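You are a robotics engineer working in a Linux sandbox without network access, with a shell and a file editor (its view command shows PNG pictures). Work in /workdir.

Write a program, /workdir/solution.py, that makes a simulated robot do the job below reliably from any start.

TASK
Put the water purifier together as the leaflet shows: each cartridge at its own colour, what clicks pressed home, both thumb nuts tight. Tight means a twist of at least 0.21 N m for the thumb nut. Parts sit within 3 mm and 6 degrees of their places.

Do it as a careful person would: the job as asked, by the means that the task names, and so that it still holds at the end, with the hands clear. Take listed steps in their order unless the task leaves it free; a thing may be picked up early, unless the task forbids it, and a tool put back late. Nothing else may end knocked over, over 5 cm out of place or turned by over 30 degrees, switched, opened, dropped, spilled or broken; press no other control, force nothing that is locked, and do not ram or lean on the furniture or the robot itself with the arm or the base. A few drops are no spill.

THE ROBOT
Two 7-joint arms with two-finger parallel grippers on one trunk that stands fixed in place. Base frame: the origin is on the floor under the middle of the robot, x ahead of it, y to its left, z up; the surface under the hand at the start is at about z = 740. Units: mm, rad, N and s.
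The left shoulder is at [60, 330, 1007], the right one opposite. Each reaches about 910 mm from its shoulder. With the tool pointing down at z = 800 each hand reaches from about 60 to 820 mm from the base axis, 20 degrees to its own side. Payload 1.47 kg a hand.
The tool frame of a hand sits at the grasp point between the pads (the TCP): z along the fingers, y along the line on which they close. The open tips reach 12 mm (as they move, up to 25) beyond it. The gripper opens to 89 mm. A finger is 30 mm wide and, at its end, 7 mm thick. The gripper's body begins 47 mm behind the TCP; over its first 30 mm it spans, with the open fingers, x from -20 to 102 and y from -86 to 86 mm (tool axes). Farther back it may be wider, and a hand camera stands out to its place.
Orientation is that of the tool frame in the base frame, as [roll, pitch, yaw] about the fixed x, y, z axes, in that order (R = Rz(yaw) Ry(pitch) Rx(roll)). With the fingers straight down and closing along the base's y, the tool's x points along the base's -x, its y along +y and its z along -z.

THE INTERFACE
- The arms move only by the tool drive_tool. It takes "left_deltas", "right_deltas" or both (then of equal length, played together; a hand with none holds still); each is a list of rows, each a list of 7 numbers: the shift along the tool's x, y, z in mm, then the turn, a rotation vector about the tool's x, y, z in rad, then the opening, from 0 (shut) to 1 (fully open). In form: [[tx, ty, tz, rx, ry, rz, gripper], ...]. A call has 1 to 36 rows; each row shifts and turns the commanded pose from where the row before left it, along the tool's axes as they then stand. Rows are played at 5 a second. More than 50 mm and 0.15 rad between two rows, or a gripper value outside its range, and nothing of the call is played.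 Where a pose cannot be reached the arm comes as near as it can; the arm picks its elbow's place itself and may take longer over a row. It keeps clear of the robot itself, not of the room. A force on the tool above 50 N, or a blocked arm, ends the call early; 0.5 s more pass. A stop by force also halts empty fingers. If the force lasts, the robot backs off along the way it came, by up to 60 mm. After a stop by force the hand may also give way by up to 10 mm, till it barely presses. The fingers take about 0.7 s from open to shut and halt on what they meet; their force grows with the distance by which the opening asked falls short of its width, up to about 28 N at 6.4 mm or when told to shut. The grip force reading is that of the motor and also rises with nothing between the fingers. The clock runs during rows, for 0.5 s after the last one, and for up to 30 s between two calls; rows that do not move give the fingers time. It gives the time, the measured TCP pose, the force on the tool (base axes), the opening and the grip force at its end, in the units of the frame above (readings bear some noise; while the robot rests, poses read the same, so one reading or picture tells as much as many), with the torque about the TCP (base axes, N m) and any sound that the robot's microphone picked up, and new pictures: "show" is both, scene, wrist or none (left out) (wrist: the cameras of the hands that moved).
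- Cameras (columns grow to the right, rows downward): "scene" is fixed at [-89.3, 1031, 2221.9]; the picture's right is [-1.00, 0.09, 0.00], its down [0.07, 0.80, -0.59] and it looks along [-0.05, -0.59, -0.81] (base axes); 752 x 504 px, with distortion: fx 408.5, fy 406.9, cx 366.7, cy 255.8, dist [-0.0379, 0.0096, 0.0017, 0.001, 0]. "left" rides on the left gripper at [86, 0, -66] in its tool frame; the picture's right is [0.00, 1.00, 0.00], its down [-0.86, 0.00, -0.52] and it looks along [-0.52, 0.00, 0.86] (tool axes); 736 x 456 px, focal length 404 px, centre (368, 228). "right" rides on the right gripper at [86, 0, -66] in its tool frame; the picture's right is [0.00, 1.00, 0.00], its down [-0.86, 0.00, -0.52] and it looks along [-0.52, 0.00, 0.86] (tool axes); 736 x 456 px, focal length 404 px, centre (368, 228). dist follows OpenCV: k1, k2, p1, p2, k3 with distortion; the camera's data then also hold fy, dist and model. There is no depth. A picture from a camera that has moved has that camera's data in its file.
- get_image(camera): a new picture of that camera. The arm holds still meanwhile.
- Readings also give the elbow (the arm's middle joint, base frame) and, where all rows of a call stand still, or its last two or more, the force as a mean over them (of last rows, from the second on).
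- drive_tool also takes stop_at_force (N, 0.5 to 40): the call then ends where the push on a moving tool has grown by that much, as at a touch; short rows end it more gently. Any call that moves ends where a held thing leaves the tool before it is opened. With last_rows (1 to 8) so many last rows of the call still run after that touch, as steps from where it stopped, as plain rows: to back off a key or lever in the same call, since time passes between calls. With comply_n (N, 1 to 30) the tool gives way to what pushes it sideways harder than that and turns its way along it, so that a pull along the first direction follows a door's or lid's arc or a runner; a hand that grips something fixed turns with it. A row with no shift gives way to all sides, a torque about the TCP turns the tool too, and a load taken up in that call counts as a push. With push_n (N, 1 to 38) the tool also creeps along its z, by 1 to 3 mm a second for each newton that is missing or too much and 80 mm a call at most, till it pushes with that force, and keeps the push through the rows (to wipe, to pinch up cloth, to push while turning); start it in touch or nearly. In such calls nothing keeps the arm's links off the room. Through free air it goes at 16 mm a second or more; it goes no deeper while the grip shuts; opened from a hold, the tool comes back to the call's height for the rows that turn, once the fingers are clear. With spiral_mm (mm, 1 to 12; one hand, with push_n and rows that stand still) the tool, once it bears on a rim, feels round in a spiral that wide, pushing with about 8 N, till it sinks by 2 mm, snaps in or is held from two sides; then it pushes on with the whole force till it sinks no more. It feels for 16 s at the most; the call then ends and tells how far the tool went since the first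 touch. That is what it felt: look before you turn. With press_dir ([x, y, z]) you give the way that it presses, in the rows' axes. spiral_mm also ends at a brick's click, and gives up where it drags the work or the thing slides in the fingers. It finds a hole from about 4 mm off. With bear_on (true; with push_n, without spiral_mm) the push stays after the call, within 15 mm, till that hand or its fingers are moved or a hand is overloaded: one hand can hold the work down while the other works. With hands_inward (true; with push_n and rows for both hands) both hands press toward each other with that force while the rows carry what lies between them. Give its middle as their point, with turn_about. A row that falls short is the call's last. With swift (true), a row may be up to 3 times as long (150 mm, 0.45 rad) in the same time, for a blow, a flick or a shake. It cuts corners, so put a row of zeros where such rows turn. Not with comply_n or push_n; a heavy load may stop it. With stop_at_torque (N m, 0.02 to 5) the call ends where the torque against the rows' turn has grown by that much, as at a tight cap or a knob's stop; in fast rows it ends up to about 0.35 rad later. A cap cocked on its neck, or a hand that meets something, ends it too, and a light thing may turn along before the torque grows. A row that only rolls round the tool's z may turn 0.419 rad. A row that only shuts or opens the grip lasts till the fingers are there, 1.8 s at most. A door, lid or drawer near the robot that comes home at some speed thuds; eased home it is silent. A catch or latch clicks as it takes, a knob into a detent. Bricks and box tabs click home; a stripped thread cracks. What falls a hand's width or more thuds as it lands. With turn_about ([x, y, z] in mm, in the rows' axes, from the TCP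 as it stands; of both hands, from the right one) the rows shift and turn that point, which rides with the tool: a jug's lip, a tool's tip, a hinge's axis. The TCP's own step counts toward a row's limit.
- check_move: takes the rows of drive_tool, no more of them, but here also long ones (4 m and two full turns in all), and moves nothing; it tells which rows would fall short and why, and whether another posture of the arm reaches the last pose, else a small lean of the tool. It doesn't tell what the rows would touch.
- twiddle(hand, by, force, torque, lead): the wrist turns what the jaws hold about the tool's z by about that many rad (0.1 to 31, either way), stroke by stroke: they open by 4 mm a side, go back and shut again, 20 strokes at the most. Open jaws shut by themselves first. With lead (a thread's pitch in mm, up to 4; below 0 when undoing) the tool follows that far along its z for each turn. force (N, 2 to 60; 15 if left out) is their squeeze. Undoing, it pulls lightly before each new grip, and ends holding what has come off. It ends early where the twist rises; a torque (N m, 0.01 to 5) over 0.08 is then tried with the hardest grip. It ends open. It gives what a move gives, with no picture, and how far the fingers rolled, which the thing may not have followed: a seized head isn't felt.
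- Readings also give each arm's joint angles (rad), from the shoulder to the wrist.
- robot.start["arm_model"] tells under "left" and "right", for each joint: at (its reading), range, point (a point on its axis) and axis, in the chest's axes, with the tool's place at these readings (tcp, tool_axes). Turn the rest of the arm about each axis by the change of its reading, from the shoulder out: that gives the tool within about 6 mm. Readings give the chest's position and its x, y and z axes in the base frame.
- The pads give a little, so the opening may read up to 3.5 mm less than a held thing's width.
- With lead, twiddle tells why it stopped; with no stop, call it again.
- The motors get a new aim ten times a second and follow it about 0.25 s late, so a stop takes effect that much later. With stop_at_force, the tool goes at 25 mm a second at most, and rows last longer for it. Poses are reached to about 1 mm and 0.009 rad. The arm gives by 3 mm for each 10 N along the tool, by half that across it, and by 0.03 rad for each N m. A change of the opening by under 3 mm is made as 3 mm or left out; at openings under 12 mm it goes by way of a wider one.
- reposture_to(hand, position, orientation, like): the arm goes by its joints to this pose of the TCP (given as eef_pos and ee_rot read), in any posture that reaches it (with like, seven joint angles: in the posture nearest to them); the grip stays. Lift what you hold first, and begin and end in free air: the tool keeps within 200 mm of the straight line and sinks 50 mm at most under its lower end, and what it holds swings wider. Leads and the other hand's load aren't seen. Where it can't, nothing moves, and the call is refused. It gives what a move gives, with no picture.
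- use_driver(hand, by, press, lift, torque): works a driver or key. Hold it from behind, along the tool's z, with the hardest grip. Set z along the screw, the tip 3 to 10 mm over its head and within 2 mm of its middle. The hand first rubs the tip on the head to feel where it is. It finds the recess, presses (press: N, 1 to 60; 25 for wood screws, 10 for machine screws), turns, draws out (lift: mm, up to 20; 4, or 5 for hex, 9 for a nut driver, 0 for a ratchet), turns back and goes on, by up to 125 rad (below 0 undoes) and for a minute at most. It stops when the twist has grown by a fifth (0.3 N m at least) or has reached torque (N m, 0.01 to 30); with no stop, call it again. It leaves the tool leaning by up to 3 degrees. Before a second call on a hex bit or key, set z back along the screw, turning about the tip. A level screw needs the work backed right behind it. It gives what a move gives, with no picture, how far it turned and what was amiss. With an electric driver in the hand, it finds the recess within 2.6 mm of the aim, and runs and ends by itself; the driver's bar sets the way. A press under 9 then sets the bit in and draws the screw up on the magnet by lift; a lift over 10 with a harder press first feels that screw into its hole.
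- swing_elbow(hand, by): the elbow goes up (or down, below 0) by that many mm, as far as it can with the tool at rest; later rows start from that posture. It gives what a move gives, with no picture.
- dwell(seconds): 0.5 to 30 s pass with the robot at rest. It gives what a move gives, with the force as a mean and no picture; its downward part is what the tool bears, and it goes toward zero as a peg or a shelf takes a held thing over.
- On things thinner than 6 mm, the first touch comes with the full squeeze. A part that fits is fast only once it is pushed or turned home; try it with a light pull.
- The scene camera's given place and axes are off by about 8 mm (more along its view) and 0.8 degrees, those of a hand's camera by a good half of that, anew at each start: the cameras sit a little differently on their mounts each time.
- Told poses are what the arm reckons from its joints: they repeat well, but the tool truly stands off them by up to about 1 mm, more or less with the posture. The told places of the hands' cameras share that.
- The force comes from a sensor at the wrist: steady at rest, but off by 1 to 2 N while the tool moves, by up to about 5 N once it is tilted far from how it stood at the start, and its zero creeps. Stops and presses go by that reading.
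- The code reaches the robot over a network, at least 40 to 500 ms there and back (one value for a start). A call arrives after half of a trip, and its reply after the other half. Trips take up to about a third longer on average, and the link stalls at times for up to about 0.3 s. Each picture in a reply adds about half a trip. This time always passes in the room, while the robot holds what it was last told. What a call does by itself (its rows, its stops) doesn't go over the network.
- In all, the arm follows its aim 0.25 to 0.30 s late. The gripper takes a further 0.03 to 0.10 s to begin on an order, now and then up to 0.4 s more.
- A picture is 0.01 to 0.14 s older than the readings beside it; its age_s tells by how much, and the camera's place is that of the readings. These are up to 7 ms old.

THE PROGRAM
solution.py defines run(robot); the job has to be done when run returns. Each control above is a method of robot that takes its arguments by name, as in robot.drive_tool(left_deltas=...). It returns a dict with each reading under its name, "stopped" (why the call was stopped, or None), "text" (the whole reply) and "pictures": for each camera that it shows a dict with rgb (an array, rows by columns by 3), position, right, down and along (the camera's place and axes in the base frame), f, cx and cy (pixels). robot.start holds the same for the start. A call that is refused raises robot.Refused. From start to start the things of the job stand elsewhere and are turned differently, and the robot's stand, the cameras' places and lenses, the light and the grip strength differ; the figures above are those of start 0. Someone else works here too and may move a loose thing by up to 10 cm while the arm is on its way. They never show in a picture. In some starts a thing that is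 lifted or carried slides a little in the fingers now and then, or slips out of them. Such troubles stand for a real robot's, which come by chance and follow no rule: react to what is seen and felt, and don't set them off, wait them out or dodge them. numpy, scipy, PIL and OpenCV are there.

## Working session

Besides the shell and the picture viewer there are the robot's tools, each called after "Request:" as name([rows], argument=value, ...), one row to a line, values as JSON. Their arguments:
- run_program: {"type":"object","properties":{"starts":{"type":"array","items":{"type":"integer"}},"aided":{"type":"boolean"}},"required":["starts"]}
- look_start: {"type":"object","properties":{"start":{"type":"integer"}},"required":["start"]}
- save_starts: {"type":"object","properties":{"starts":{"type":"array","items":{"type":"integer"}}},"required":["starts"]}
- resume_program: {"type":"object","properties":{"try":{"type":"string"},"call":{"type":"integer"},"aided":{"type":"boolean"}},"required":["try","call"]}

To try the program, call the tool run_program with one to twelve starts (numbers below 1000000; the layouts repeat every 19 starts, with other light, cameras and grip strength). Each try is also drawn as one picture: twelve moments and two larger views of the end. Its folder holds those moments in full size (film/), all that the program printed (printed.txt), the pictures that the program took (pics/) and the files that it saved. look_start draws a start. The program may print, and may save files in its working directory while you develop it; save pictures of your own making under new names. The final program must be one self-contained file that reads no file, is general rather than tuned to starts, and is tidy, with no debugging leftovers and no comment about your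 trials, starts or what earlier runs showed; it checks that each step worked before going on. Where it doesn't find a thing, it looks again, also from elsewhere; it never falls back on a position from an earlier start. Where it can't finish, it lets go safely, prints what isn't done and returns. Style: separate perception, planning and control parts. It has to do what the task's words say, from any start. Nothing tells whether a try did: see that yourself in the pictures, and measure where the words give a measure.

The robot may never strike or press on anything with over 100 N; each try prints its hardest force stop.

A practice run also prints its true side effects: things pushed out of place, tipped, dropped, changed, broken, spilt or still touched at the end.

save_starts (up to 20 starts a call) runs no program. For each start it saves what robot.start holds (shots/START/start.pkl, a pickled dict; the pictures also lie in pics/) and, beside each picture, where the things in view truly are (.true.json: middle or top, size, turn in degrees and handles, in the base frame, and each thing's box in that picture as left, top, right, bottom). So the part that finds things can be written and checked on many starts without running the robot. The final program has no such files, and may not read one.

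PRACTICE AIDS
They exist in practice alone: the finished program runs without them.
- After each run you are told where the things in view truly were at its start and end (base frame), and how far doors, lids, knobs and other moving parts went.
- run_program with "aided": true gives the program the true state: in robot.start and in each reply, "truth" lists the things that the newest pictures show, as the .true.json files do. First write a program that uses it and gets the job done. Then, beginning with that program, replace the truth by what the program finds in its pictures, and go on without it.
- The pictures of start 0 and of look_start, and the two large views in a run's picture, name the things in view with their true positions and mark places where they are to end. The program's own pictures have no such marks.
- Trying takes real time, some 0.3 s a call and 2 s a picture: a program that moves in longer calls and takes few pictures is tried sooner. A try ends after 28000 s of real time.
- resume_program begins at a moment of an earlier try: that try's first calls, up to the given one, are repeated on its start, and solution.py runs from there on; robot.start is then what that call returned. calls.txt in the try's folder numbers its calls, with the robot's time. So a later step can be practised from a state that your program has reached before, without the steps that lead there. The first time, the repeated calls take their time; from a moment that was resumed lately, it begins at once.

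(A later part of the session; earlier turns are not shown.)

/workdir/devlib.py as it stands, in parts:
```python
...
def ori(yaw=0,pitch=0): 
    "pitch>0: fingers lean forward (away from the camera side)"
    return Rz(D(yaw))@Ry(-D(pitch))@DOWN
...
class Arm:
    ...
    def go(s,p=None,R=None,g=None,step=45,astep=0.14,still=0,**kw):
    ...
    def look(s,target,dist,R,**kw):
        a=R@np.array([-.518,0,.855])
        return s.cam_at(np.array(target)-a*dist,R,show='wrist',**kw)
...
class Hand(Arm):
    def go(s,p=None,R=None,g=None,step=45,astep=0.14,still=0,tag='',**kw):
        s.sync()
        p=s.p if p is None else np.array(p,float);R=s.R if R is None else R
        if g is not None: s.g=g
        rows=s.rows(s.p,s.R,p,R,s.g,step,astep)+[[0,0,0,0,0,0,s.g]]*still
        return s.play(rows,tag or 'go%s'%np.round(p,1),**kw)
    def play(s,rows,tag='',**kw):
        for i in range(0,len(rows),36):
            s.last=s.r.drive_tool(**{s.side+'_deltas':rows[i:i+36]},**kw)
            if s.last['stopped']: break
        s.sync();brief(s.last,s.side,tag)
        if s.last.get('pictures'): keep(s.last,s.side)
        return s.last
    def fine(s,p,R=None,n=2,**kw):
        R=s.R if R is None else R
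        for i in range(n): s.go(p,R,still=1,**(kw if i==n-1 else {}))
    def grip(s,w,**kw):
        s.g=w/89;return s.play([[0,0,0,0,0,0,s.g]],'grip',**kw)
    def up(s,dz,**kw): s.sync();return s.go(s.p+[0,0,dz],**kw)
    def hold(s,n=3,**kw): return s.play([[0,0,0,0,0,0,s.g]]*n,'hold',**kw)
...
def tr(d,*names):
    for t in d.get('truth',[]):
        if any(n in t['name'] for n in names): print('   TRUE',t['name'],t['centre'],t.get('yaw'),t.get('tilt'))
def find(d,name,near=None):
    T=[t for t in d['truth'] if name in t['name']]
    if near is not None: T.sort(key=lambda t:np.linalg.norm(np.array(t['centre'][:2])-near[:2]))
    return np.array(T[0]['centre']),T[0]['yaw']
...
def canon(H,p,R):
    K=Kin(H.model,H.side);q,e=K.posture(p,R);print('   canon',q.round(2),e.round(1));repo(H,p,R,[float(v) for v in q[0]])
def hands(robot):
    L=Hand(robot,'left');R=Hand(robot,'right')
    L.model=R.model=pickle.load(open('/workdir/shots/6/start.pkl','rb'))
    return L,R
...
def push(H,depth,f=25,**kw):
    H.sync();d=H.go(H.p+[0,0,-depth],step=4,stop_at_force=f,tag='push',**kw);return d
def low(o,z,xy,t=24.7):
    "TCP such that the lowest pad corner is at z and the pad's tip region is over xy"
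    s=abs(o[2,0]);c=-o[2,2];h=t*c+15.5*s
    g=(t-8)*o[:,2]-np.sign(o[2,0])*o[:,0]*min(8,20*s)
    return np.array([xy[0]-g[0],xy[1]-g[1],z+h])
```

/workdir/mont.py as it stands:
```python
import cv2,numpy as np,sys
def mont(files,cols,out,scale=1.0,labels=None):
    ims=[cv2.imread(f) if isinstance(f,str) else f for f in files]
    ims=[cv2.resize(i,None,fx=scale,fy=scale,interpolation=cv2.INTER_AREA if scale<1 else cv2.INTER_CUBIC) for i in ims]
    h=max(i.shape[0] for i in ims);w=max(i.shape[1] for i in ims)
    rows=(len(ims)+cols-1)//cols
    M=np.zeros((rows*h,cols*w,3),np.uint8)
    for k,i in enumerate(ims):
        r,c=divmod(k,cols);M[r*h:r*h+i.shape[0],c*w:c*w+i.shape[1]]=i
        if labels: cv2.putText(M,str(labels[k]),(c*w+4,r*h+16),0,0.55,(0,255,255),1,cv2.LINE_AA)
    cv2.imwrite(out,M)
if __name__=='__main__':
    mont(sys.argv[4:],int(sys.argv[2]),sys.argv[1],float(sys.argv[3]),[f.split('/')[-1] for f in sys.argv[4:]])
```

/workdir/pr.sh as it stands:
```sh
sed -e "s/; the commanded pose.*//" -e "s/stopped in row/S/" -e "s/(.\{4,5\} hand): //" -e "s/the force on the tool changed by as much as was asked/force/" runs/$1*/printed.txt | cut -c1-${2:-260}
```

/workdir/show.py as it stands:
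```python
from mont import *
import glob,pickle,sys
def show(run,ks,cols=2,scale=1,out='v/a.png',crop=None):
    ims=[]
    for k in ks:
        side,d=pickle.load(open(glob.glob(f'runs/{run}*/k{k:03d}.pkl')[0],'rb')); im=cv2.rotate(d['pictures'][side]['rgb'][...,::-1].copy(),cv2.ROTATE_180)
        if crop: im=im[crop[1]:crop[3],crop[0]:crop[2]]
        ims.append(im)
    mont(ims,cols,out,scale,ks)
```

Request:
resume_program(try="runs/015_start6", call=143, aided=true)

```text
start 6: the program ran to its end; ended at 469 s after 48 calls; force stops 0; side effects: filter nut0 is still touched; picture: runs/016_start6/film.png
truly, at the start (base frame, mm): clamp bar middle [755.0, 65.0, 764.0], turned -90.0 degrees; drip grid middle [524.0, -266.0, 759.0], turned 117.0 degrees; sediment cartridge middle [695.0, 385.0, 799.0], turned -90.0 degrees; carbon cartridge middle [605.0, 300.0, 799.0], turned -90.0 degrees; membrane cartridge middle [605.0, 385.0, 799.0], turned -90.0 degrees; mineral cartridge middle [694.0, 273.0, 772.0], turned -27.0 degrees; link piece middle [772.0, -308.0, 759.0], turned 146.0 degrees; link piece middle [712.0, -210.0, 759.0], turned -12.0 degrees; thumb nut middle [434.0, 231.0, 747.0], turned -161.0 degrees; thumb nut middle [539.0, 335.0, 756.0], turned 46.0 degrees; spout middle [605.0, -250.0, 800.0], turned -90.0 degrees; flow knob middle [666.0, -316.0, 760.0], turned -95.0 degrees; purifier base middle [609.0, 65.0, 823.0], turned -90.0 degrees; brown purifier board middle [655.0, 65.0, 751.0], turned -90.0 degrees
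truly, at the end (base frame, mm): clamp bar middle [645.0, 66.0, 874.0], turned -90.0 degrees; drip grid middle [524.0, -266.0, 759.0], turned 117.0 degrees; sediment cartridge middle [646.0, 155.0, 812.0], turned -90.0 degrees; carbon cartridge middle [646.0, 95.0, 812.0], turned -89.0 degrees; membrane cartridge middle [646.0, 35.0, 812.0], turned -90.0 degrees; mineral cartridge middle [645.0, -25.0, 812.0], turned 11.0 degrees; link piece middle [645.0, 5.0, 861.0], turned 90.0 degrees; link piece middle [645.0, 125.0, 861.0], turned 90.0 degrees; thumb nut middle [645.0, -75.0, 885.0], turned -157.0 degrees; thumb nut middle [645.0, 205.0, 886.0], turned 121.0 degrees; spout middle [605.0, -249.0, 800.0], turned -90.0 degrees; flow knob middle [666.0, -316.0, 760.0], turned -95.0 degrees; purifier base middle [609.0, 65.0, 823.0], turned -90.0 degrees; brown purifier board middle [655.0, 65.0, 751.0], turned -90.0 degrees; purifier leaflet middle [928.0, 65.0, 873.0], turned -90.0 degrees; blue shorts middle [620.0, 591.0, 777.0], its own corners (two of the hem, then the upper outer ends) [[609.0, 546.0, 745.0], [739.0, 555.0, 745.0], [738.0, 659.0, 750.0], [590.0, 685.0, 746.0]], the middle of its top edge [695.0, 612.0, 745.0], 18% lying open
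truly, parts that move: hall end sliding door slides from 660 (shut) to 0 (open) mm: 0 at the start, 0 to 0 on the way, 0 at the end
6 28.3 []
[0.89, 0.757, -0.735, 1.304, 0.504, 1.264, 2.409]
grip t 435.1 p [645.0, -75.0, 907.6] [-3.141, 0.0, -2.264] F [-0.5, 0.3, -0.1] T [-0.03, -0.1, 0.0] w 42.4 0.0 []
back t 438.5 p [644.4, -74.2, 907.6] [-3.14, 0.004, -3.141] F [-0.8, 0.3, -0.1] T [-0.02, -0.13, 0.01] w 42.4 0.0 []
grip t 439.5 p [644.6, -74.7, 907.6] [-3.14, 0.003, 3.136] F [-0.9, -0.1, -0.1] T [-0.03, -0.12, 0.02] w 30.0 27.9 []
turn t 442.9 p [644.9, -75.3, 906.6] [-3.14, -0.005, -2.274] F [-1.1, -2.2, -0.2] T [-0.01, -0.04, 0.04] w 30.0 27.7 []
[0.89, 0.761, -0.733, 1.302, 0.501, 1.267, 2.421]
grip t 443.9 p [644.9, -74.2, 906.5] [-3.14, -0.003, -2.274] F [-0.4, 0.3, -0.4] T [-0.02, -0.09, 0.0] w 41.6 0.1 []
back t 447.4 p [644.9, -74.5, 905.7] [-3.138, -0.003, 3.131] F [-0.7, 0.1, -0.4] T [0.0, -0.12, 0.0] w 41.6 0.1 []
grip t 448.4 p [644.9, -74.9, 906.5] [-3.136, -0.003, 3.131] F [-0.7, 0.4, -0.3] T [-0.03, -0.14, 0.03] w 30.0 27.9 []
turn t 451.8 p [644.8, -75.2, 905.3] [3.141, 0.0, -2.276] F [-0.9, -0.2, 0.0] T [0.02, -0.1, 0.04] w 30.0 28.1 []
[0.89, 0.759, -0.733, 1.309, 0.506, 1.26, 2.421]
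grip t 452.8 p [644.8, -75.2, 905.5] [3.141, 0.0, -2.276] F [-0.7, 0.2, -0.3] T [-0.01, -0.13, 0.01] w 41.6 0.0 []
back t 456.1 p [644.9, -74.8, 905.3] [-3.14, 0.002, 3.131] F [-0.3, 0.3, -0.3] T [-0.04, -0.06, 0.01] w 41.6 0.1 []
grip t 457.1 p [645.0, -75.0, 905.3] [-3.14, 0.002, 3.129] F [-0.3, 0.5, 0.1] T [-0.01, -0.06, 0.0] w 29.6 28.1 []
turn t 460.5 p [645.1, -74.8, 904.1] [3.14, -0.002, -2.272] F [0.0, 0.5, 0.2] T [-0.02, -0.1, 0.05] w 29.6 27.9 []
[0.897, 0.77, -0.747, 1.306, 0.518, 1.265, 2.41]
grip t 461.5 p [645.1, -74.8, 904.2] [3.14, -0.002, -2.272] F [-0.5, 0.2, -0.1] T [-0.02, -0.09, 0.0] w 41.6 0.0 []
back t 464.9 p [644.8, -74.1, 903.4] [-3.138, 0.002, 3.131] F [-0.6, 0.2, -0.2] T [0.0, -0.11, 0.0] w 41.6 0.1 []
grip t 465.8 p [645.0, -74.6, 903.5] [-3.14, 0.002, 3.129] F [-1.1, -0.5, -0.2] T [0.08, -0.08, 0.01] w 29.2 28.6 []
turn t 467.5 p [645.2, -74.9, 903.0] [-3.138, -0.002, 1.583] F [-1.2, -0.7, -0.2] T [0.05, -0.14, -0.06] w 27.6 27.9 ['stopped in row 6 (right hand): the torque grew by the amount asked; the commanded pose is now the measured one']
[0.452, 0.641, -0.061, 1.328, 0.042, 1.176, -1.196]
hold t 469.1 p [645.2, -74.9, 903.0] [-3.14, -0.002, 1.585] F [1.5, -1.2, -0.3] T [-0.06, -0.11, 0.01] w 27.6 27.8 []
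   TRUE thumb nut [645.0, -75.0, 885.0] -157.0 0
   TRUE thumb nut [645.0, 205.0, 886.0] 121.0 0
   TRUE purifier base [609.0, 65.0, 823.0] -90.0 0
```

```bash
cd /workdir; bash pr.sh 016 620| grep -v -E "^   (q|canon)|^(right|left|chest)"  | cut -c1-420 | head -75
```

```text
twiddle t 377.0 p [645.1, 205.1, 907.5] [-3.131, 0.004, 3.093] F [-0.2, -0.3, -0.4] T [0.03, -0.04, 0.0] w 44.8 0.0 ['fingers rolled: 17.279', 'strokes: 7']
[-0.225, 0.539, 0.548, 1.564, -0.291, 1.117, -2.803]
t: 377.0
fingers rolled: 17.279
strokes: 7 ['stopped', 'text', 't', 'left_eef_pos', 'left_ee_rot', 'left_contact_force', 'left_mean force', 'left_wrist_torque', 'left_gripper_width', 'left_grip_force', 'left_joint angles', 'left_elbow', 'right_eef_pos', 'right_ee_rot', 'right_contact_force', 'right_mean force', 'right_wrist_torque', 'right_gripper_width', 'right_grip_force', 'right_joint angles', 'right_elbow', 'chest position', 'chest axes', 'fing
hold t 377.7 p [645.1, 205.1, 907.5] [-3.131, 0.004, 3.093] F [-0.3, -0.5, -0.4] T [0.05, -0.04, 0.0] w 44.8 0.1 []
   TRUE clamp bar [645.0, 66.0, 874.0] -90.0 0
   TRUE thumb nut [434.0, 231.0, 747.0] -161.0 0
   TRUE thumb nut [645.0, 205.0, 886.0] 134.0 0
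grip t 378.9 p [645.1, 205.0, 907.5] [-3.131, 0.004, 3.093] F [-0.3, -0.5, 0.0] T [0.08, -0.05, 0.0] w 30.0 28.0 []
 t 381.1 p [645.2, 205.1, 907.5] [-3.131, 0.003, 2.857] F [-0.5, -0.4, -0.1] T [0.06, -0.02, 0.02] w 30.0 28.0 []
hold t 382.1 p [645.2, 205.1, 907.5] [-3.131, 0.003, 2.857] F [0.1, -0.5, -0.1] T [0.06, 0.02, 0.01] w 30.0 28.0 []
grip t 383.1 p [645.2, 205.1, 907.5] [-3.131, 0.003, 2.857] F [0.0, -0.3, 0.0] T [0.03, 0.0, 0.0] w 44.8 0.1 []
go[645.2 205.1 967.5] t 384.1 p [644.8, 204.7, 967.7] [-3.131, 0.003, 2.857] F [-0.3, -0.6, -0.7] T [0.08, -0.04, 0.01] w 44.8 0.2 []
   TRUE clamp bar [645.0, 66.0, 874.0] -90.0 0
   TRUE thumb nut [434.0, 231.0, 747.0] -161.0 0
   TRUE thumb nut [645.0, 205.0, 886.0] 121.0 0
   TRUE purifier base [609.0, 65.0, 823.0] -90.0 0
go[ 400.  480. 1050.] t 387.5 p [400.8, 481.0, 1049.8] [-3.136, -0.002, -1.575] F [-0.2, -0.6, -0.7] T [0.08, -0.03, 0.0] w 44.8 0.1 []
reposture_to t 390.4 p [433.7, 231.2, 967.4] [3.14, 0.003, 1.571] F [0.1, 0.4, 0.2] T [-0.04, -0.01, 0.01] w 45.2 0.0 []
go[434.  231.  817.7] t 392.1 p [434.3, 230.4, 818.2] [-3.141, -0.002, 1.571] F [-0.6, 0.3, -0.1] T [-0.04, -0.09, 0.01] w 49.2 0.1 []
   TRUE thumb nut [434.0, 231.0, 747.0] -161.0 0
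   TRUE thumb nut [645.0, 205.0, 886.0] 121.0 0
go[434.  231.  767.7] t 394.8 p [433.6, 231.8, 768.1] [-3.141, -0.003, 1.571] F [-0.3, 0.7, -0.2] T [-0.08, -0.05, 0.01] w 49.2 0.1 []
grip t 395.7 p [434.2, 231.6, 767.9] [3.14, -0.003, 1.571] F [-0.6, 0.7, -0.3] T [-0.08, -0.12, 0.02] w 28.0 27.9 []
go[434.2 231.6 957.9] t 397.5 p [434.8, 232.2, 958.6] [3.14, -0.003, 1.571] F [-0.7, 0.4, 0.3] T [-0.04, -0.11, 0.01] w 28.0 27.5 []
go[645.  -75.  954.7] t 399.9 p [645.0, -73.9, 953.5] [-3.14, 0.004, 1.574] F [-0.5, 0.9, -0.6] T [-0.09, -0.09, 0.01] w 28.0 28.3 []
go[645.  -75.  930.7] t 400.9 p [645.1, -76.2, 931.2] [-3.142, -0.004, 1.571] F [-0.7, 0.0, -0.2] T [0.02, -0.11, 0.01] w 28.0 27.5 []
go[645.  -75.  930.7] t 401.9 p [645.3, -74.4, 931.1] [3.141, 0.005, 1.571] F [-0.3, 0.3, -0.4] T [-0.03, -0.06, 0.01] w 28.0 28.0 []
   TRUE thumb nut [645.0, -75.0, 911.0] -159.0 1
   TRUE thumb nut [645.0, 205.0, 886.0] 121.0 0
push t 403.8 p [645.0, -73.9, 912.7] [3.14, 0.005, 1.571] F [-0.6, 0.2, 0.4] T [-0.02, -0.1, -0.03] w 28.0 27.5 ["S 7 force
hold t 404.6 p [645.0, -73.9, 912.7] [3.14, 0.002, 1.571] F [0.1, 2.4, -0.3] T [0.02, -0.17, -0.02] w 28.0 28.1 []
   TRUE thumb nut [645.0, -75.0, 892.0] -159.0 0
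   TRUE thumb nut [645.0, 205.0, 886.0] 121.0 0
turn t 407.6 p [644.7, -75.3, 911.9] [-3.141, -0.002, -2.374] F [-2.3, -1.2, -0.5] T [-0.12, -0.09, 0.02] w 28.0 27.5 []
[0.913, 0.771, -0.777, 1.293, 0.532, 1.286, 2.508]
grip t 408.6 p [644.8, -74.7, 911.7] [-3.141, -0.002, -2.374] F [-0.8, 0.4, -0.1] T [-0.06, -0.15, 0.0] w 42.0 0.1 []
back t 412.0 p [644.7, -74.4, 911.9] [-3.138, 0.0, 3.031] F [-0.5, 0.4, -0.5] T [-0.06, -0.08, 0.01] w 42.0 0.1 []
grip t 413.2 p [644.8, -74.9, 911.9] [-3.136, 0.0, 3.03] F [-0.3, 0.1, -0.4] T [-0.08, -0.04, 0.0] w 28.4 27.7 []
turn t 416.4 p [645.1, -74.7, 910.7] [3.14, -0.002, -2.274] F [-1.0, 0.2, 0.1] T [-0.08, -0.06, 0.0] w 28.0 27.9 []
[0.902, 0.766, -0.761, 1.295, 0.524, 1.281, 2.412]
grip t 417.3 p [645.2, -74.7, 910.8] [3.14, 0.0, -2.274] F [-0.6, 0.6, -0.3] T [-0.07, -0.11, 0.0] w 42.0 0.1 []
back t 420.9 p [645.2, -75.1, 911.0] [3.141, 0.004, 3.124] F [-0.5, 0.5, -0.2] T [-0.07, -0.09, 0.0] w 42.0 0.1 []
grip t 422.1 p [645.2, -74.7, 911.0] [3.141, 0.004, 3.124] F [-0.1, 1.3, 0.1] T [-0.03, -0.08, 0.0] w 28.8 27.6 []
turn t 425.4 p [645.2, -74.9, 909.8] [3.14, 0.0, -2.271] F [-1.0, 0.3, 2.3] T [-0.04, -0.07, 0.02] w 28.8 28.0 []
[0.902, 0.768, -0.759, 1.295, 0.525, 1.279, 2.407]
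grip t 426.4 p [645.1, -74.9, 909.4] [3.14, 0.0, -2.271] F [-0.5, 0.3, -0.2] T [-0.03, -0.08, 0.0] w 42.0 0.1 []
back t 429.8 p [644.6, -74.1, 909.1] [-3.136, 0.001, 3.132] F [-0.8, 0.7, -0.4] T [-0.09, -0.14, 0.01] w 42.0 0.0 []
grip t 430.8 p [644.7, -74.6, 909.0] [-3.135, 0.002, 3.13] F [-0.5, -0.5, 0.1] T [-0.04, -0.07, 0.02] w 29.6 27.3 []
turn t 434.2 p [645.0, -75.0, 907.5] [-3.141, 0.0, -2.264] F [-0.6, -0.1, -0.2] T [0.02, -0.11, 0.01] w 29.6 28.3 []
[0.89, 0.757, -0.735, 1.304, 0.504, 1.264, 2.409]
grip t 435.1 p [645.0, -75.0, 907.6] [-3.141, 0.0, -2.264] F [-0.5, 0.3, -0.1] T [-0.03, -0.1, 0.0] w 42.4 0.0 []
back t 438.5 p [644.4, -74.2, 907.6] [-3.14, 0.004, -3.141] F [-0.8, 0.3, -0.1] T [-0.02, -0.13, 0.01] w 42.4 0.0 []
grip t 439.5 p [644.6, -74.7, 907.6] [-3.14, 0.003, 3.136] F [-0.9, -0.1, -0.1] T [-0.03, -0.12, 0.02] w 30.0 27.9 []
turn t 442.9 p [644.9, -75.3, 906.6] [-3.14, -0.005, -2.274] F [-1.1, -2.2, -0.2] T [-0.01, -0.04, 0.04] w 30.0 27.7 []
[0.89, 0.761, -0.733, 1.302, 0.501, 1.267, 2.421]
grip t 443.9 p [644.9, -74.2, 906.5] [-3.14, -0.003, -2.274] F [-0.4, 0.3, -0.4] T [-0.02, -0.09, 0.0] w 41.6 0.1 []
back t 447.4 p [644.9, -74.5, 905.7] [-3.138, -0.003, 3.131] F [-0.7, 0.1, -0.4] T [0.0, -0.12, 0.0] w 41.6 0.1 []
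grip t 448.4 p [644.9, -74.9, 906.5] [-3.136, -0.003, 3.131] F [-0.7, 0.4, -0.3] T [-0.03, -0.14, 0.03] w 30.0 27.9 []
turn t 451.8 p [644.8, -75.2, 905.3] [3.141, 0.0, -2.276] F [-0.9, -0.2, 0.0] T [0.02, -0.1, 0.04] w 30.0 28.1 []
[0.89, 0.759, -0.733, 1.309, 0.506, 1.26, 2.421]
grip t 452.8 p [644.8, -75.2, 905.5] [3.141, 0.0, -2.276] F [-0.7, 0.2, -0.3] T [-0.01, -0.13, 0.01] w 41.6 0.0 []
back t 456.1 p [644.9, -74.8, 905.3] [-3.14, 0.002, 3.131] F [-0.3, 0.3, -0.3] T [-0.04, -0.06, 0.01] w 41.6 0.1 []
grip t 457.1 p [645.0, -75.0, 905.3] [-3.14, 0.002, 3.129] F [-0.3, 0.5, 0.1] T [-0.01, -0.06, 0.0] w 29.6 28.1 []
turn t 460.5 p [645.1, -74.8, 904.1] [3.14, -0.002, -2.272] F [0.0, 0.5, 0.2] T [-0.02, -0.1, 0.05] w 29.6 27.9 []
[0.897, 0.77, -0.747, 1.306, 0.518, 1.265, 2.41]
grip t 461.5 p [645.1, -74.8, 904.2] [3.14, -0.002, -2.272] F [-0.5, 0.2, -0.1] T [-0.02, -0.09, 0.0] w 41.6 0.0 []
back t 464.9 p [644.8, -74.1, 903.4] [-3.138, 0.002, 3.131] F [-0.6, 0.2, -0.2] T [0.0, -0.11, 0.0] w 41.6 0.1 []
grip t 465.8 p [645.0, -74.6, 903.5] [-3.14, 0.002, 3.129] F [-1.1, -0.5, -0.2] T [0.08, -0.08, 0.01] w 29.2 28.6 []
turn t 467.5 p [645.2, -74.9, 903.0] [-3.138, -0.002, 1.583] F [-1.2, -0.7, -0.2] T [0.05, -0.14, -0.06] w 27.6 27.9 ['S 6 the torque grew by the amount asked
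[0.452, 0.641, -0.061, 1.328, 0.042, 1.176, -1.196]
hold t 469.1 p [645.2, -74.9, 903.0] [-3.14, -0.002, 1.585] F [1.5, -1.2, -0.3] T [-0.06, -0.11, 0.01] w 27.6 27.8 []
   TRUE thumb nut [645.0, -75.0, 885.0] -157.0 0
   TRUE thumb nut [645.0, 205.0, 886.0] 121.0 0
```

```bash
cd /workdir && tail -1 runs/016_start6/calls.txt; cat > solution.py <<'E'
import sys; sys.path.insert(0,'/workdir')
from devlib import *
def run(robot):
    L,R=hands(robot);R.g=0
    for i in range(4): R.play([[0,0,0,0,0,.02,0]]*1+[[0,0,0,0,0,0,0]]*2,'small')
    R.grip(45);R.up(50,show='wrist');R.go([450,-300,1000],ori(-60,0))
    o=ori(20,0);canon(L,[645,205,960],o);L.go([645,205,907],o,g=.5);L.grip(0)
    for i in range(3):
        d=L.play([[0,0,.02,0,0,-.1*-1,0]]*30,'turn',stop_at_torque=.1);print(d['left_joint angles'])
        if d['stopped']: break
        L.grip(42);L.play([[0,0,0,0,0,-.3,L.g]]*10);L.grip(0)
    for i in range(12):
        d=L.play([[0,0,0,0,0,.03,0]]*1+[[0,0,0,0,0,0,0]]*2,'small')
        if abs(d['left_wrist_torque'][2])>.45: break
    L.grip(45);L.up(50,show='wrist');tr(L.last,'nut','base');L.go([400,480,1050],ori(90,0))
    c,_=find(L.last,'nut')
    o=ori(-50,0);p=low(o,752,[666,-316]);canon(R,p+[0,0,200],o);R.go(p+[0,0,35],o,g=.55,still=1,show='wrist');tr(R.last,'knob')
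    c,_=find(R.last,'knob');p=low(o,755,c);R.go(p+[0,0,35],o);R.go(p,o,step=20,stop_at_force=10);R.grip(0,show='wrist');R.up(150)
    o=ori(0,0);p=low(o,778+6,[565.3,155]);R.go([500,0,950],o);R.go(p+[-30,0,80],o);R.fine(p+[0,0,6],o,show='wrist');tr(R.last,'knob')
    push(R,25,5);tr(R.hold(1,show='wrist'),'knob');push(R,45,28,comply_n=3);R.hold(1,show='wrist');tr(R.last,'knob');R.grip(48);R.up(70,show='wrist');tr(R.last,'knob')
    o=ori(117-90-180,0);p=low(o,762,[524,-266],16);R.go([480,0,950]);canon(R,p+[0,0,200],o);R.go(p+[0,0,45],o,g=1,still=1,show='wrist');tr(R.last,'grid')
    R.go(p,o,step=20,stop_at_force=10);R.grip(0,show='wrist');R.up(150)
    o=ori(0,0);R.go([480,-150,930],ori(-80,0));p=p+[565.3-524,20+266,20];R.go(p+[-30,0,80],o);R.fine(p+[0,0,6],o,show='wrist');tr(R.last,'grid')
    push(R,25,5);tr(R.hold(1,show='wrist'),'grid');push(R,30,18,comply_n=3);R.hold(1,show='wrist');tr(R.last,'grid');R.grip(89);R.up(70,show='wrist');tr(R.last,'grid')
    R.go([480,-150,950],ori(-40,0))
    for y,pt in((-20,25),(-70,20),(-110,10),(-180,0)): R.look([605,-250,800],230,ori(y,pt),still=1)
    tr(R.last,'spout')
E
```

```text
191 469.1 s drive_tool
```

Request:
resume_program(try="runs/016_start6", call=191, aided=true)

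```text
start 6: the program ran to its end; ended at 600 s after 74 calls; force stops 0; side effects: none; picture: runs/017_start6/film.png
truly, at the start (base frame, mm): clamp bar middle [755.0, 65.0, 764.0], turned -90.0 degrees; drip grid middle [524.0, -266.0, 759.0], turned 117.0 degrees; sediment cartridge middle [695.0, 385.0, 799.0], turned -90.0 degrees; carbon cartridge middle [605.0, 300.0, 799.0], turned -90.0 degrees; membrane cartridge middle [605.0, 385.0, 799.0], turned -90.0 degrees; mineral cartridge middle [694.0, 273.0, 772.0], turned -27.0 degrees; link piece middle [772.0, -308.0, 759.0], turned 146.0 degrees; link piece middle [712.0, -210.0, 759.0], turned -12.0 degrees; thumb nut middle [434.0, 231.0, 747.0], turned -161.0 degrees; thumb nut middle [539.0, 335.0, 756.0], turned 46.0 degrees; spout middle [605.0, -250.0, 800.0], turned -90.0 degrees; flow knob middle [666.0, -316.0, 760.0], turned -95.0 degrees; purifier base middle [609.0, 65.0, 823.0], turned -90.0 degrees; brown purifier board middle [655.0, 65.0, 751.0], turned -90.0 degrees
truly, at the end (base frame, mm): clamp bar middle [644.0, 66.0, 874.0], turned -90.0 degrees; drip grid middle [566.0, 21.0, 771.0], turned -90.0 degrees; sediment cartridge middle [645.0, 155.0, 812.0], turned -90.0 degrees; carbon cartridge middle [645.0, 95.0, 812.0], turned -89.0 degrees; membrane cartridge middle [645.0, 35.0, 812.0], turned -90.0 degrees; mineral cartridge middle [645.0, -25.0, 812.0], turned 11.0 degrees; link piece middle [645.0, 5.0, 861.0], turned 90.0 degrees; link piece middle [645.0, 125.0, 861.0], turned 90.0 degrees; thumb nut middle [645.0, -75.0, 885.0], turned -161.0 degrees; thumb nut middle [645.0, 205.0, 885.0], turned 54.0 degrees; spout middle [605.0,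 -249.0, 800.0], turned -90.0 degrees; flow knob middle [565.0, 155.0, 778.0], turned -46.0 degrees; purifier base middle [608.0, 65.0, 823.0], turned -90.0 degrees; brown purifier board middle [655.0, 65.0, 751.0], turned -90.0 degrees; blue shorts middle [620.0, 591.0, 777.0], its own corners (two of the hem, then the upper outer ends) [[609.0, 546.0, 745.0], [739.0, 555.0, 745.0], [738.0, 659.0, 750.0], [590.0, 685.0, 746.0]], the middle of its top edge [695.0, 612.0, 745.0], 18% lying open; washing basket middle [640.0, 598.0, 780.0], turned 0.0 degrees
0] w 74.8 27.5 []
go[ 480. -150.  930.] t 577.8 p [480.0, -149.3, 930.2] [-3.14, -0.002, 1.749] F [-0.7, -0.1, -0.6] T [0.03, -0.12, 0.0] w 74.8 27.3 []
go[535.3  20.  878. ] t 580.5 p [535.4, 20.3, 878.8] [-3.142, -0.002, 3.138] F [-0.8, 0.6, -0.8] T [-0.08, -0.13, 0.0] w 74.8 27.3 []
go[565.3  20.  804. ] t 581.7 p [564.7, 19.3, 804.1] [3.138, 0.004, -3.136] F [-0.4, -0.2, -0.6] T [0.05, -0.07, 0.0] w 74.8 27.6 []
go[565.3  20.  804. ] t 582.7 p [566.1, 20.2, 803.9] [3.138, 0.002, 3.138] F [-0.4, 0.5, -0.7] T [-0.05, -0.08, 0.0] w 74.8 27.4 []
   TRUE drip grid [568.0, 20.0, 783.0] -90.0 1
push t 584.0 p [566.5, 20.4, 798.7] [3.14, 0.003, 3.138] F [-0.8, 0.0, 0.2] T [-0.04, -0.12, -0.01] w 74.8 27.2 ["stopped in row 4 (right hand): the force on the tool changed by as much as was asked; the commanded pose now lies on the row's line, as far along as the tool got"]
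hold t 584.8 p [565.4, 20.4, 798.3] [3.138, 0.002, 3.138] F [-0.5, 0.3, -0.6] T [-0.02, -0.09, 0.0] w 74.8 27.6 []
   TRUE drip grid [567.0, 20.0, 778.0] -90.0 1
push t 586.6 p [564.1, 21.3, 791.9] [3.141, -0.003, -3.14] F [-1.5, -0.4, 1.0] T [-0.03, -0.13, 0.02] w 74.8 27.7 ["stopped in row 6 (right hand): the force on the tool changed by as much as was asked; the commanded pose now lies on the row's line, as far along as the tool got"]
hold t 587.3 p [564.1, 21.4, 791.9] [3.141, -0.003, -3.14] F [-0.9, -0.3, 0.7] T [-0.07, -0.07, 0.02] w 74.8 27.2 []
   TRUE drip grid [566.0, 21.0, 771.0] -90.0 0
grip t 588.4 p [564.1, 21.4, 791.8] [3.141, -0.003, -3.14] F [-0.7, 0.1, -0.2] T [-0.01, -0.12, 0.01] w 88.8 0.0 []
go[564.1  21.4 861.8] t 589.3 p [563.5, 21.7, 860.6] [3.141, -0.003, -3.14] F [-0.6, 0.3, -0.8] T [-0.03, -0.09, 0.01] w 88.8 0.1 []
   TRUE drip grid [566.0, 21.0, 771.0] -90.0 0
go[ 480. -150.  950.] t 591.1 p [480.6, -151.0, 951.0] [3.14, 0.004, 2.44] F [-0.8, 0.2, -0.2] T [-0.02, -0.12, 0.01] w 88.8 0.1 []
go[ 524.9 -220.8  904.4] t 592.7 p [524.7, -219.9, 903.5] [3.14, 0.429, 2.796] F [-0.4, 0.4, -0.2] T [-0.04, -0.08, -0.01] w 88.8 0.1 []
go[ 579.1 -178.7  911.4] t 594.9 p [579.7, -178.1, 912.0] [-3.14, 0.354, 1.922] F [-0.7, 0.1, -0.3] T [-0.02, -0.12, 0.03] w 88.8 0.1 []
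go[ 623.9 -198.   922.9] t 596.9 p [623.7, -199.1, 923.3] [3.138, 0.167, 1.22] F [-0.5, 0.2, 0.4] T [0.0, -0.1, 0.02] w 88.8 0.1 []
go[ 638.1 -250.   930.6] t 599.5 p [638.6, -250.3, 929.9] [-3.141, 0.004, -0.002] F [-0.8, 0.2, 0.0] T [-0.02, -0.13, 0.01] w 88.8 0.0 []
   TRUE spout [605.0, -249.0, 800.0] -90.0 6
```

```bash
cd /workdir; bash pr.sh 017 620| grep -v -E "^   (q|canon)|^(right|left|chest)"  | cut -c1-200 | head -70;python -c "
from show import *
show('017',range(1,19),4,.55)"
```

```text
small t 470.3 p [645.0, -75.1, 902.9] [-3.14, -0.002, 1.573] F [1.7, -1.1, -0.5] T [-0.07, -0.06, 0.07] w 27.6 28.2 []
small t 471.4 p [644.9, -75.1, 902.9] [-3.14, 0.0, 1.553] F [1.7, -1.3, -0.5] T [-0.04, -0.08, 0.06] w 27.6 28.0 []
small t 472.6 p [644.9, -75.0, 902.9] [-3.14, 0.0, 1.532] F [1.6, -1.5, 0.2] T [-0.01, -0.09, 0.06] w 27.6 28.0 []
small t 473.8 p [644.9, -75.0, 902.9] [-3.14, 0.0, 1.51] F [1.3, -1.4, -0.3] T [-0.05, -0.13, 0.07] w 27.6 27.8 []
grip t 475.2 p [645.1, -74.0, 903.0] [-3.14, 0.0, 1.508] F [-0.2, 0.4, -0.4] T [-0.05, -0.05, 0.0] w 44.8 0.2 []
go[645.1 -74.  953. ] t 476.2 p [644.6, -74.0, 953.0] [-3.14, 0.0, 1.51] F [-0.1, 0.4, -0.5] T [-0.05, -0.03, 0.01] w 44.8 0.0 []
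go[ 450. -300. 1000.] t 478.4 p [449.4, -300.3, 999.9] [-3.142, -0.007, 2.096] F [-0.6, 0.3, -0.4] T [-0.03, -0.1, 0.0] w 44.8 0.2 []
reposture_to t 480.3 p [645.8, 204.6, 959.6] [3.136, 0.002, -2.794] F [-0.2, -0.6, -0.4] T [0.05, -0.03, 0.0] w 44.8 0.0 []
go[645. 205. 907.] t 481.2 p [644.8, 206.2, 908.4] [-3.136, 0.0, -2.791] F [-0.3, -0.9, 0.0] T [0.11, -0.04, 0.02] w 44.8 0.0 []
grip t 482.2 p [645.2, 205.0, 908.1] [-3.135, 0.0, -2.793] F [1.3, -2.3, -0.1] T [0.0, -0.08, 0.0] w 29.2 27.7 []
turn t 486.4 p [643.9, 205.6, 908.1] [3.138, 0.004, 2.367] F [-2.0, 2.0, 1.8] T [0.22, -0.17, -0.02] w 29.2 27.9 ['left hand out of reach, approached as far as the arm can: row 12 (row 12: joint 7 at 
[-0.634, 1.485, 1.869, 1.478, -1.515, 1.873, -3.051]
grip t 487.4 p [644.0, 205.6, 907.2] [-3.133, 0.003, 2.358] F [-0.2, -0.7, -0.1] T [0.08, -0.02, 0.01] w 42.0 0.2 []
 t 490.0 p [643.7, 204.9, 907.7] [3.141, -0.002, -0.918] F [-0.6, -0.8, -0.3] T [0.08, -0.08, -0.01] w 42.0 0.1 []
grip t 491.1 p [644.4, 205.4, 907.2] [3.137, -0.005, -0.92] F [-0.4, 0.3, 0.1] T [0.04, -0.08, 0.0] w 27.6 27.8 []
turn t 500.9 p [644.4, 205.1, 906.7] [3.142, 0.002, 2.36] F [-0.8, -1.3, -2.0] T [0.26, -0.13, 0.0] w 27.6 28.2 []
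[-0.63, 1.485, 1.866, 1.473, -1.513, 1.871, -3.058]
grip t 502.7 p [644.0, 205.4, 907.2] [-3.136, 0.003, 2.361] F [0.0, -0.4, 0.1] T [0.04, 0.0, 0.0] w 42.0 0.1 []
 t 505.3 p [643.8, 205.4, 907.4] [-3.141, -0.004, -0.916] F [-0.4, -0.6, -0.2] T [0.07, -0.06, 0.01] w 42.0 0.1 []
grip t 506.3 p [644.2, 205.4, 907.1] [-3.14, -0.004, -0.916] F [1.2, -0.4, -0.2] T [0.09, -0.07, 0.01] w 28.8 27.7 []
turn t 513.6 p [644.6, 205.2, 906.6] [-3.138, 0.0, 2.361] F [-0.1, -0.8, -1.8] T [-0.04, 0.03, 0.0] w 28.8 27.8 []
[-0.628, 1.487, 1.868, 1.468, -1.51, 1.873, -3.06]
grip t 515.4 p [644.8, 205.2, 907.4] [-3.138, 0.0, 2.361] F [0.3, -0.4, -0.4] T [0.04, 0.04, 0.0] w 41.6 0.1 []
 t 518.0 p [644.3, 205.6, 907.5] [3.135, -0.002, -0.918] F [0.0, -0.5, 0.0] T [0.05, 0.01, 0.0] w 41.6 0.0 []
grip t 519.2 p [644.5, 205.6, 907.5] [3.136, -0.002, -0.92] F [-0.3, -0.3, -0.4] T [0.03, -0.05, 0.02] w 29.6 27.7 []
small t 520.4 p [644.5, 205.6, 907.5] [3.136, -0.002, -0.946] F [0.0, -0.4, -0.4] T [0.03, -0.01, 0.03] w 29.6 27.2 []
small t 521.5 p [644.5, 205.6, 907.5] [3.136, -0.002, -0.979] F [-0.2, -0.7, -0.4] T [0.09, -0.03, 0.03] w 29.6 27.5 []
small t 522.7 p [644.5, 205.6, 907.5] [3.136, -0.002, -1.012] F [0.0, -0.3, -0.4] T [0.03, 0.0, 0.02] w 29.6 27.8 []
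small t 523.9 p [644.5, 205.6, 907.5] [3.136, -0.002, -1.038] F [-0.3, -0.3, -0.6] T [0.02, -0.03, 0.03] w 29.6 28.1 []
small t 525.1 p [644.5, 205.6, 907.5] [3.136, -0.002, -1.066] F [-0.1, -0.6, -0.6] T [0.06, -0.02, 0.02] w 29.6 27.9 []
small t 526.3 p [644.5, 205.6, 907.5] [3.136, -0.002, -1.096] F [-0.2, -0.2, -0.5] T [0.0, -0.03, 0.03] w 29.6 27.9 []
small t 527.5 p [644.5, 205.6, 907.4] [3.136, -0.003, -1.129] F [0.5, -0.2, 0.0] T [0.0, 0.17, -0.01] w 29.6 28.3 []
small t 528.6 p [644.5, 205.7, 907.4] [3.137, -0.004, -1.157] F [0.2, -0.6, -0.2] T [0.06, 0.04, 0.03] w 29.6 27.9 []
small t 529.8 p [644.5, 205.7, 907.4] [3.136, -0.004, -1.19] F [-0.1, -0.3, -0.2] T [0.03, 0.0, 0.03] w 29.6 27.9 []
small t 531.0 p [644.5, 205.6, 907.4] [3.136, -0.004, -1.216] F [0.6, -0.3, -0.2] T [-0.03, 0.16, 0.04] w 29.6 27.8 []
small t 532.2 p [644.6, 205.7, 907.4] [3.134, -0.003, -1.253] F [-0.5, -0.5, 0.2] T [0.04, -0.09, 0.02] w 29.6 27.8 []
small t 533.4 p [644.5, 205.7, 907.4] [3.135, -0.005, -1.278] F [1.1, -0.4, -0.2] T [0.02, 0.17, 0.03] w 29.6 27.9 []
grip t 534.3 p [644.4, 205.5, 907.4] [3.135, -0.005, -1.278] F [-0.1, 0.0, -0.4] T [-0.01, -0.02, 0.0] w 44.8 0.0 []
go[644.4 205.5 957.4] t 535.3 p [643.8, 204.9, 957.4] [3.136, -0.007, -1.28] F [0.0, -0.5, -0.2] T [0.04, 0.0, 0.01] w 44.8 0.1 []
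   TRUE thumb nut [645.0, -75.0, 885.0] -161.0 0
   TRUE thumb nut [644.0, 205.0, 885.0] 54.0 0
   TRUE purifier base [608.0, 65.0, 823.0] -90.0 0
go[ 400.  480. 1050.] t 537.9 p [400.1, 480.9, 1049.4] [-3.136, 0.002, -1.571] F [-0.1, -0.2, -0.3] T [-0.01, -0.01, 0.01] w 44.8 0.1 []
reposture_to t 539.7 p [666.0, -315.4, 976.6] [-3.138, -0.003, 2.271] F [-0.4, 0.7, -0.1] T [-0.09, -0.07, 0.01] w 44.8 0.1 []
go[ 666.  -316.   811.7] t 541.2 p [666.3, -315.9, 810.8] [3.138, 0.002, 2.271] F [-0.6, 0.6, 0.2] T [-0.06, -0.09, 0.0] w 48.8 0.0 []
   TRUE flow knob [666.0, -316.0, 760.0] -95.0 0
go[ 666.  -316.   814.7] t 542.1 p [666.5, -316.0, 815.9] [3.138, 0.002, 2.262] F [-0.9, 0.5, -0.3] T [-0.06, -0.15, 0.01] w 48.8 0.0 []
go[ 666.  -316.   779.7] t 544.1 p [666.4, -314.7, 783.8] [3.14, -0.014, 2.27] F [-1.2, 2.4, 6.1] T [0.24, 0.23, -0.02] w 48.8 0.1 []
grip t 545.3 p [666.5, -314.9, 783.9] [-3.138, -0.012, 2.271] F [-0.8, 2.2, 6.0] T [0.24, 0.25, -0.03] w 32.0 27.7 []
go[ 666.5 -314.9  933.9] t 546.8 p [664.8, -314.9, 930.4] [-3.135, -0.002, 2.27] F [-1.0, 0.4, -0.1] T [-0.04, -0.16, 0.01] w 32.0 27.7 []
go[500.   0. 950.] t 549.8 p [499.5, -1.1, 949.1] [3.14, 0.0, -3.14] F [-0.5, 0.7, -0.7] T [-0.09, -0.1, 0.0] w 32.0 27.5 []
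go[535.3 155.  888.7] t 551.7 p [535.9, 154.9, 889.4] [3.14, 0.0, -3.14] F [-0.3, 0.4, -0.1] T [-0.04, -0.06, 0.01] w 32.0 28.2 []
go[565.3 155.  814.7] t 553.6 p [565.2, 155.6, 815.5] [3.14, 0.0, -3.14] F [-0.5, 0.4, -0.3] T [-0.05, -0.1, 0.0] w 32.0 28.5 []
go[565.3 155.  814.7] t 554.6 p [564.8, 155.2, 813.9] [3.14, 0.0, 3.141] F [-0.7, 0.4, -0.3] T [-0.05, -0.12, 0.01] w 32.0 26.9 []
   TRUE flow knob [566.0, 155.0, 790.0] -45.0 1
push t 555.9 p [564.5, 155.4, 811.3] [3.14, 0.0, 3.141] F [-0.6, 0.4, -0.3] T [-0.04, -0.09, 0.0] w 32.0 28.6 ["S 3 force
hold t 557.4 p [564.4, 155.0, 811.3] [3.138, -0.002, -3.14] F [-1.5, 1.7, 0.5] T [-0.03, 0.0, 0.0] w 32.0 28.0 []
   TRUE flow knob [565.0, 155.0, 787.0] -45.0 0
push t 560.1 p [563.0, 155.4, 802.0] [3.135, 0.021, 3.138] F [-1.6, 1.6, 0.6] T [-0.04, -0.05, 0.02] w 32.0 28.1 ['heard: snap', "S 11 force
hold t 560.9 p [563.0, 155.4, 802.0] [3.135, 0.021, 3.138] F [-1.0, 1.1, -0.1] T [0.01, -0.1, 0.03] w 32.0 27.9 []
   TRUE flow knob [565.0, 155.0, 778.0] -46.0 0
grip t 561.9 p [563.1, 155.3, 801.9] [3.135, 0.021, 3.138] F [-0.5, 0.1, 0.1] T [0.0, -0.09, 0.0] w 47.6 0.0 []
go[563.1 155.3 871.9] t 563.0 p [563.7, 155.7, 870.8] [3.135, 0.021, 3.138] F [-0.5, 0.0, -0.4] T [0.02, -0.08, 0.01] w 47.6 0.1 []
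   TRUE flow knob [565.0, 155.0, 778.0] -46.0 0
go[480.   0. 950.] t 564.8 p [480.5, -0.9, 951.7] [3.133, 0.022, 3.138] F [-0.6, 0.1, 0.1] T [0.0, -0.11, 0.01] w 47.6 0.0 []
reposture_to t 568.0 p [524.2, -265.9, 977.5] [3.14, 0.0, 0.47] F [-0.7, 0.1, -0.1] T [0.0, -0.12, 0.0] w 47.6 0.1 []
go[ 524. -266.  823.] t 569.6 p [523.5, -265.8, 823.4] [3.14, 0.0, 0.471] F [-0.6, 0.2, 0.2] T [-0.02, -0.11, 0.01] w 88.8 0.0 []
   TRUE drip grid [524.0, -266.0, 759.0] 117.0 0
go[ 524. -266.  778.] t 572.1 p [524.9, -265.1, 780.1] [3.14, -0.009, 0.476] F [-0.9, 1.3, 3.2] T [0.09, -0.4, 0.1] w 88.8 0.1 []
grip t 573.7 p [525.0, -265.1, 780.0] [3.14, -0.01, 0.474] F [-0.7, 1.2, 3.5] T [0.11, -0.25, 0.11] w 74.8 27.5 []
```

View /workdir/v/a.png

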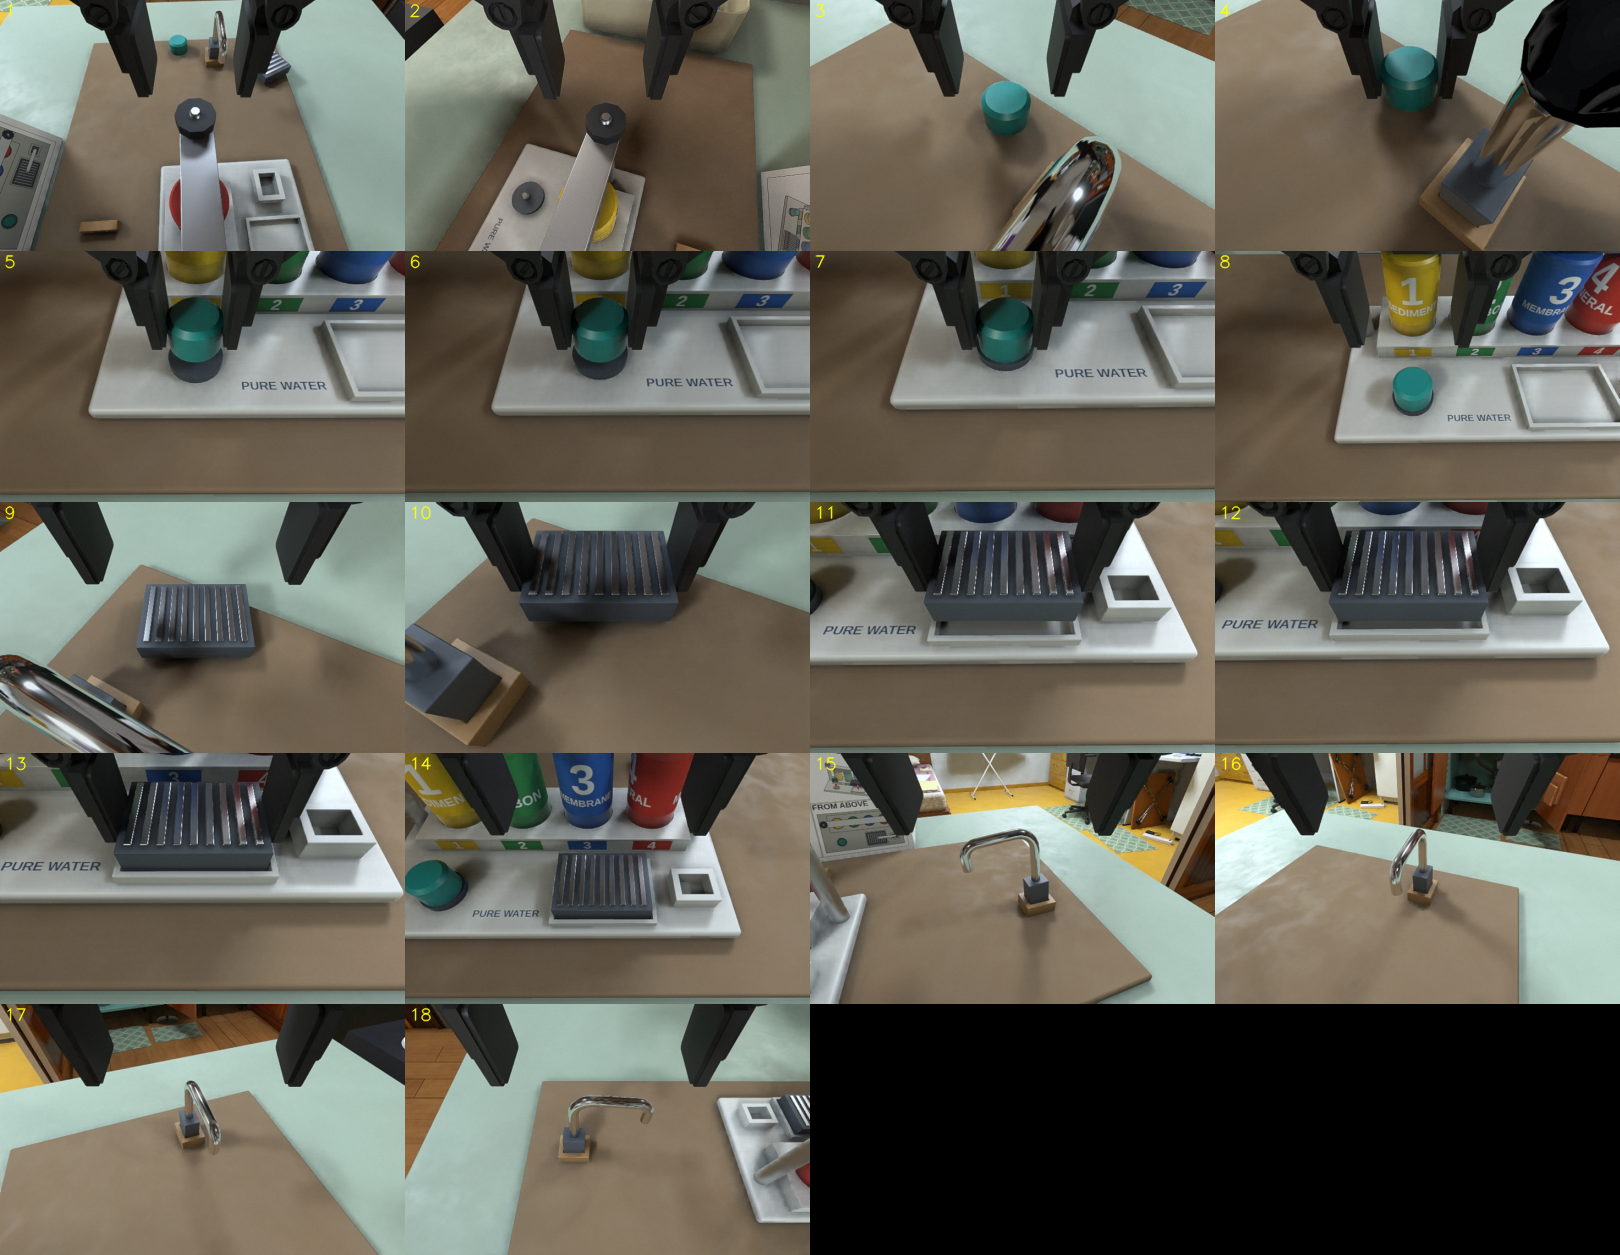

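```bash
cd /workdir && tail -1 runs/017_start6/calls.txt; cat > solution.py <<'E'
import sys; sys.path.insert(0,'/workdir')
from devlib import *
def run(robot):
    L,R=hands(robot)
    o=ori(-90,5);p=np.array([605,-274,849.4]);canon(R,p+[0,0,110],o);R.go(p-50*o[:,2],o,g=.4,still=1,show='wrist')
    R.go(p,o,step=20,stop_at_force=10);R.grip(0,show='wrist');R.go(p-40*o[:,2],o,step=10);tr(R.hold(1,show='wrist'),'spout')
    o=ori(-90,0);p=np.array([565.5,-52,860.6]);R.go(p+[-20,-80,70],o);R.go(p+[0,0,50],o);R.fine(p+[0,0,22],o,show='wrist');tr(R.last,'spout')
    push(R,25,5);tr(R.hold(1,show='wrist'),'spout');push(R,45,28,comply_n=3);R.hold(1,show='wrist');tr(R.last,'spout');R.grip(35);R.up(70,show='wrist');tr(R.last,'spout')
    for H,y,z,yaw in((R,-75,903,-60),(L,205,906.5,200)):
        o=ori(yaw,0);canon(H,[645,y,965],o);H.go([645,y,z],o,g=.5);H.grip(0)
        T=[]
        for i in range(40):
            d=robot.drive_tool(**{H.side+'_deltas':[[0,0,0,0,0,.05,0]]+[[0,0,0,0,0,0,0]]*1});T.append((d[H.side+'_wrist_torque'][2],d[H.side+'_gripper_width']))
            if 'heard' in d['text']: print(d['text'])
            if abs(T[-1][0])>(.4 if H is R else .9): break
        print(T);H.last=d;H.grip(45);H.up(50,show='wrist');tr(H.last,'nut','base');H.go([400,y*2+(-200 if H is R else 0),1050],ori(-90 if H is R else 90,0))
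E
```

```text
265 599.5 s drive_tool
```

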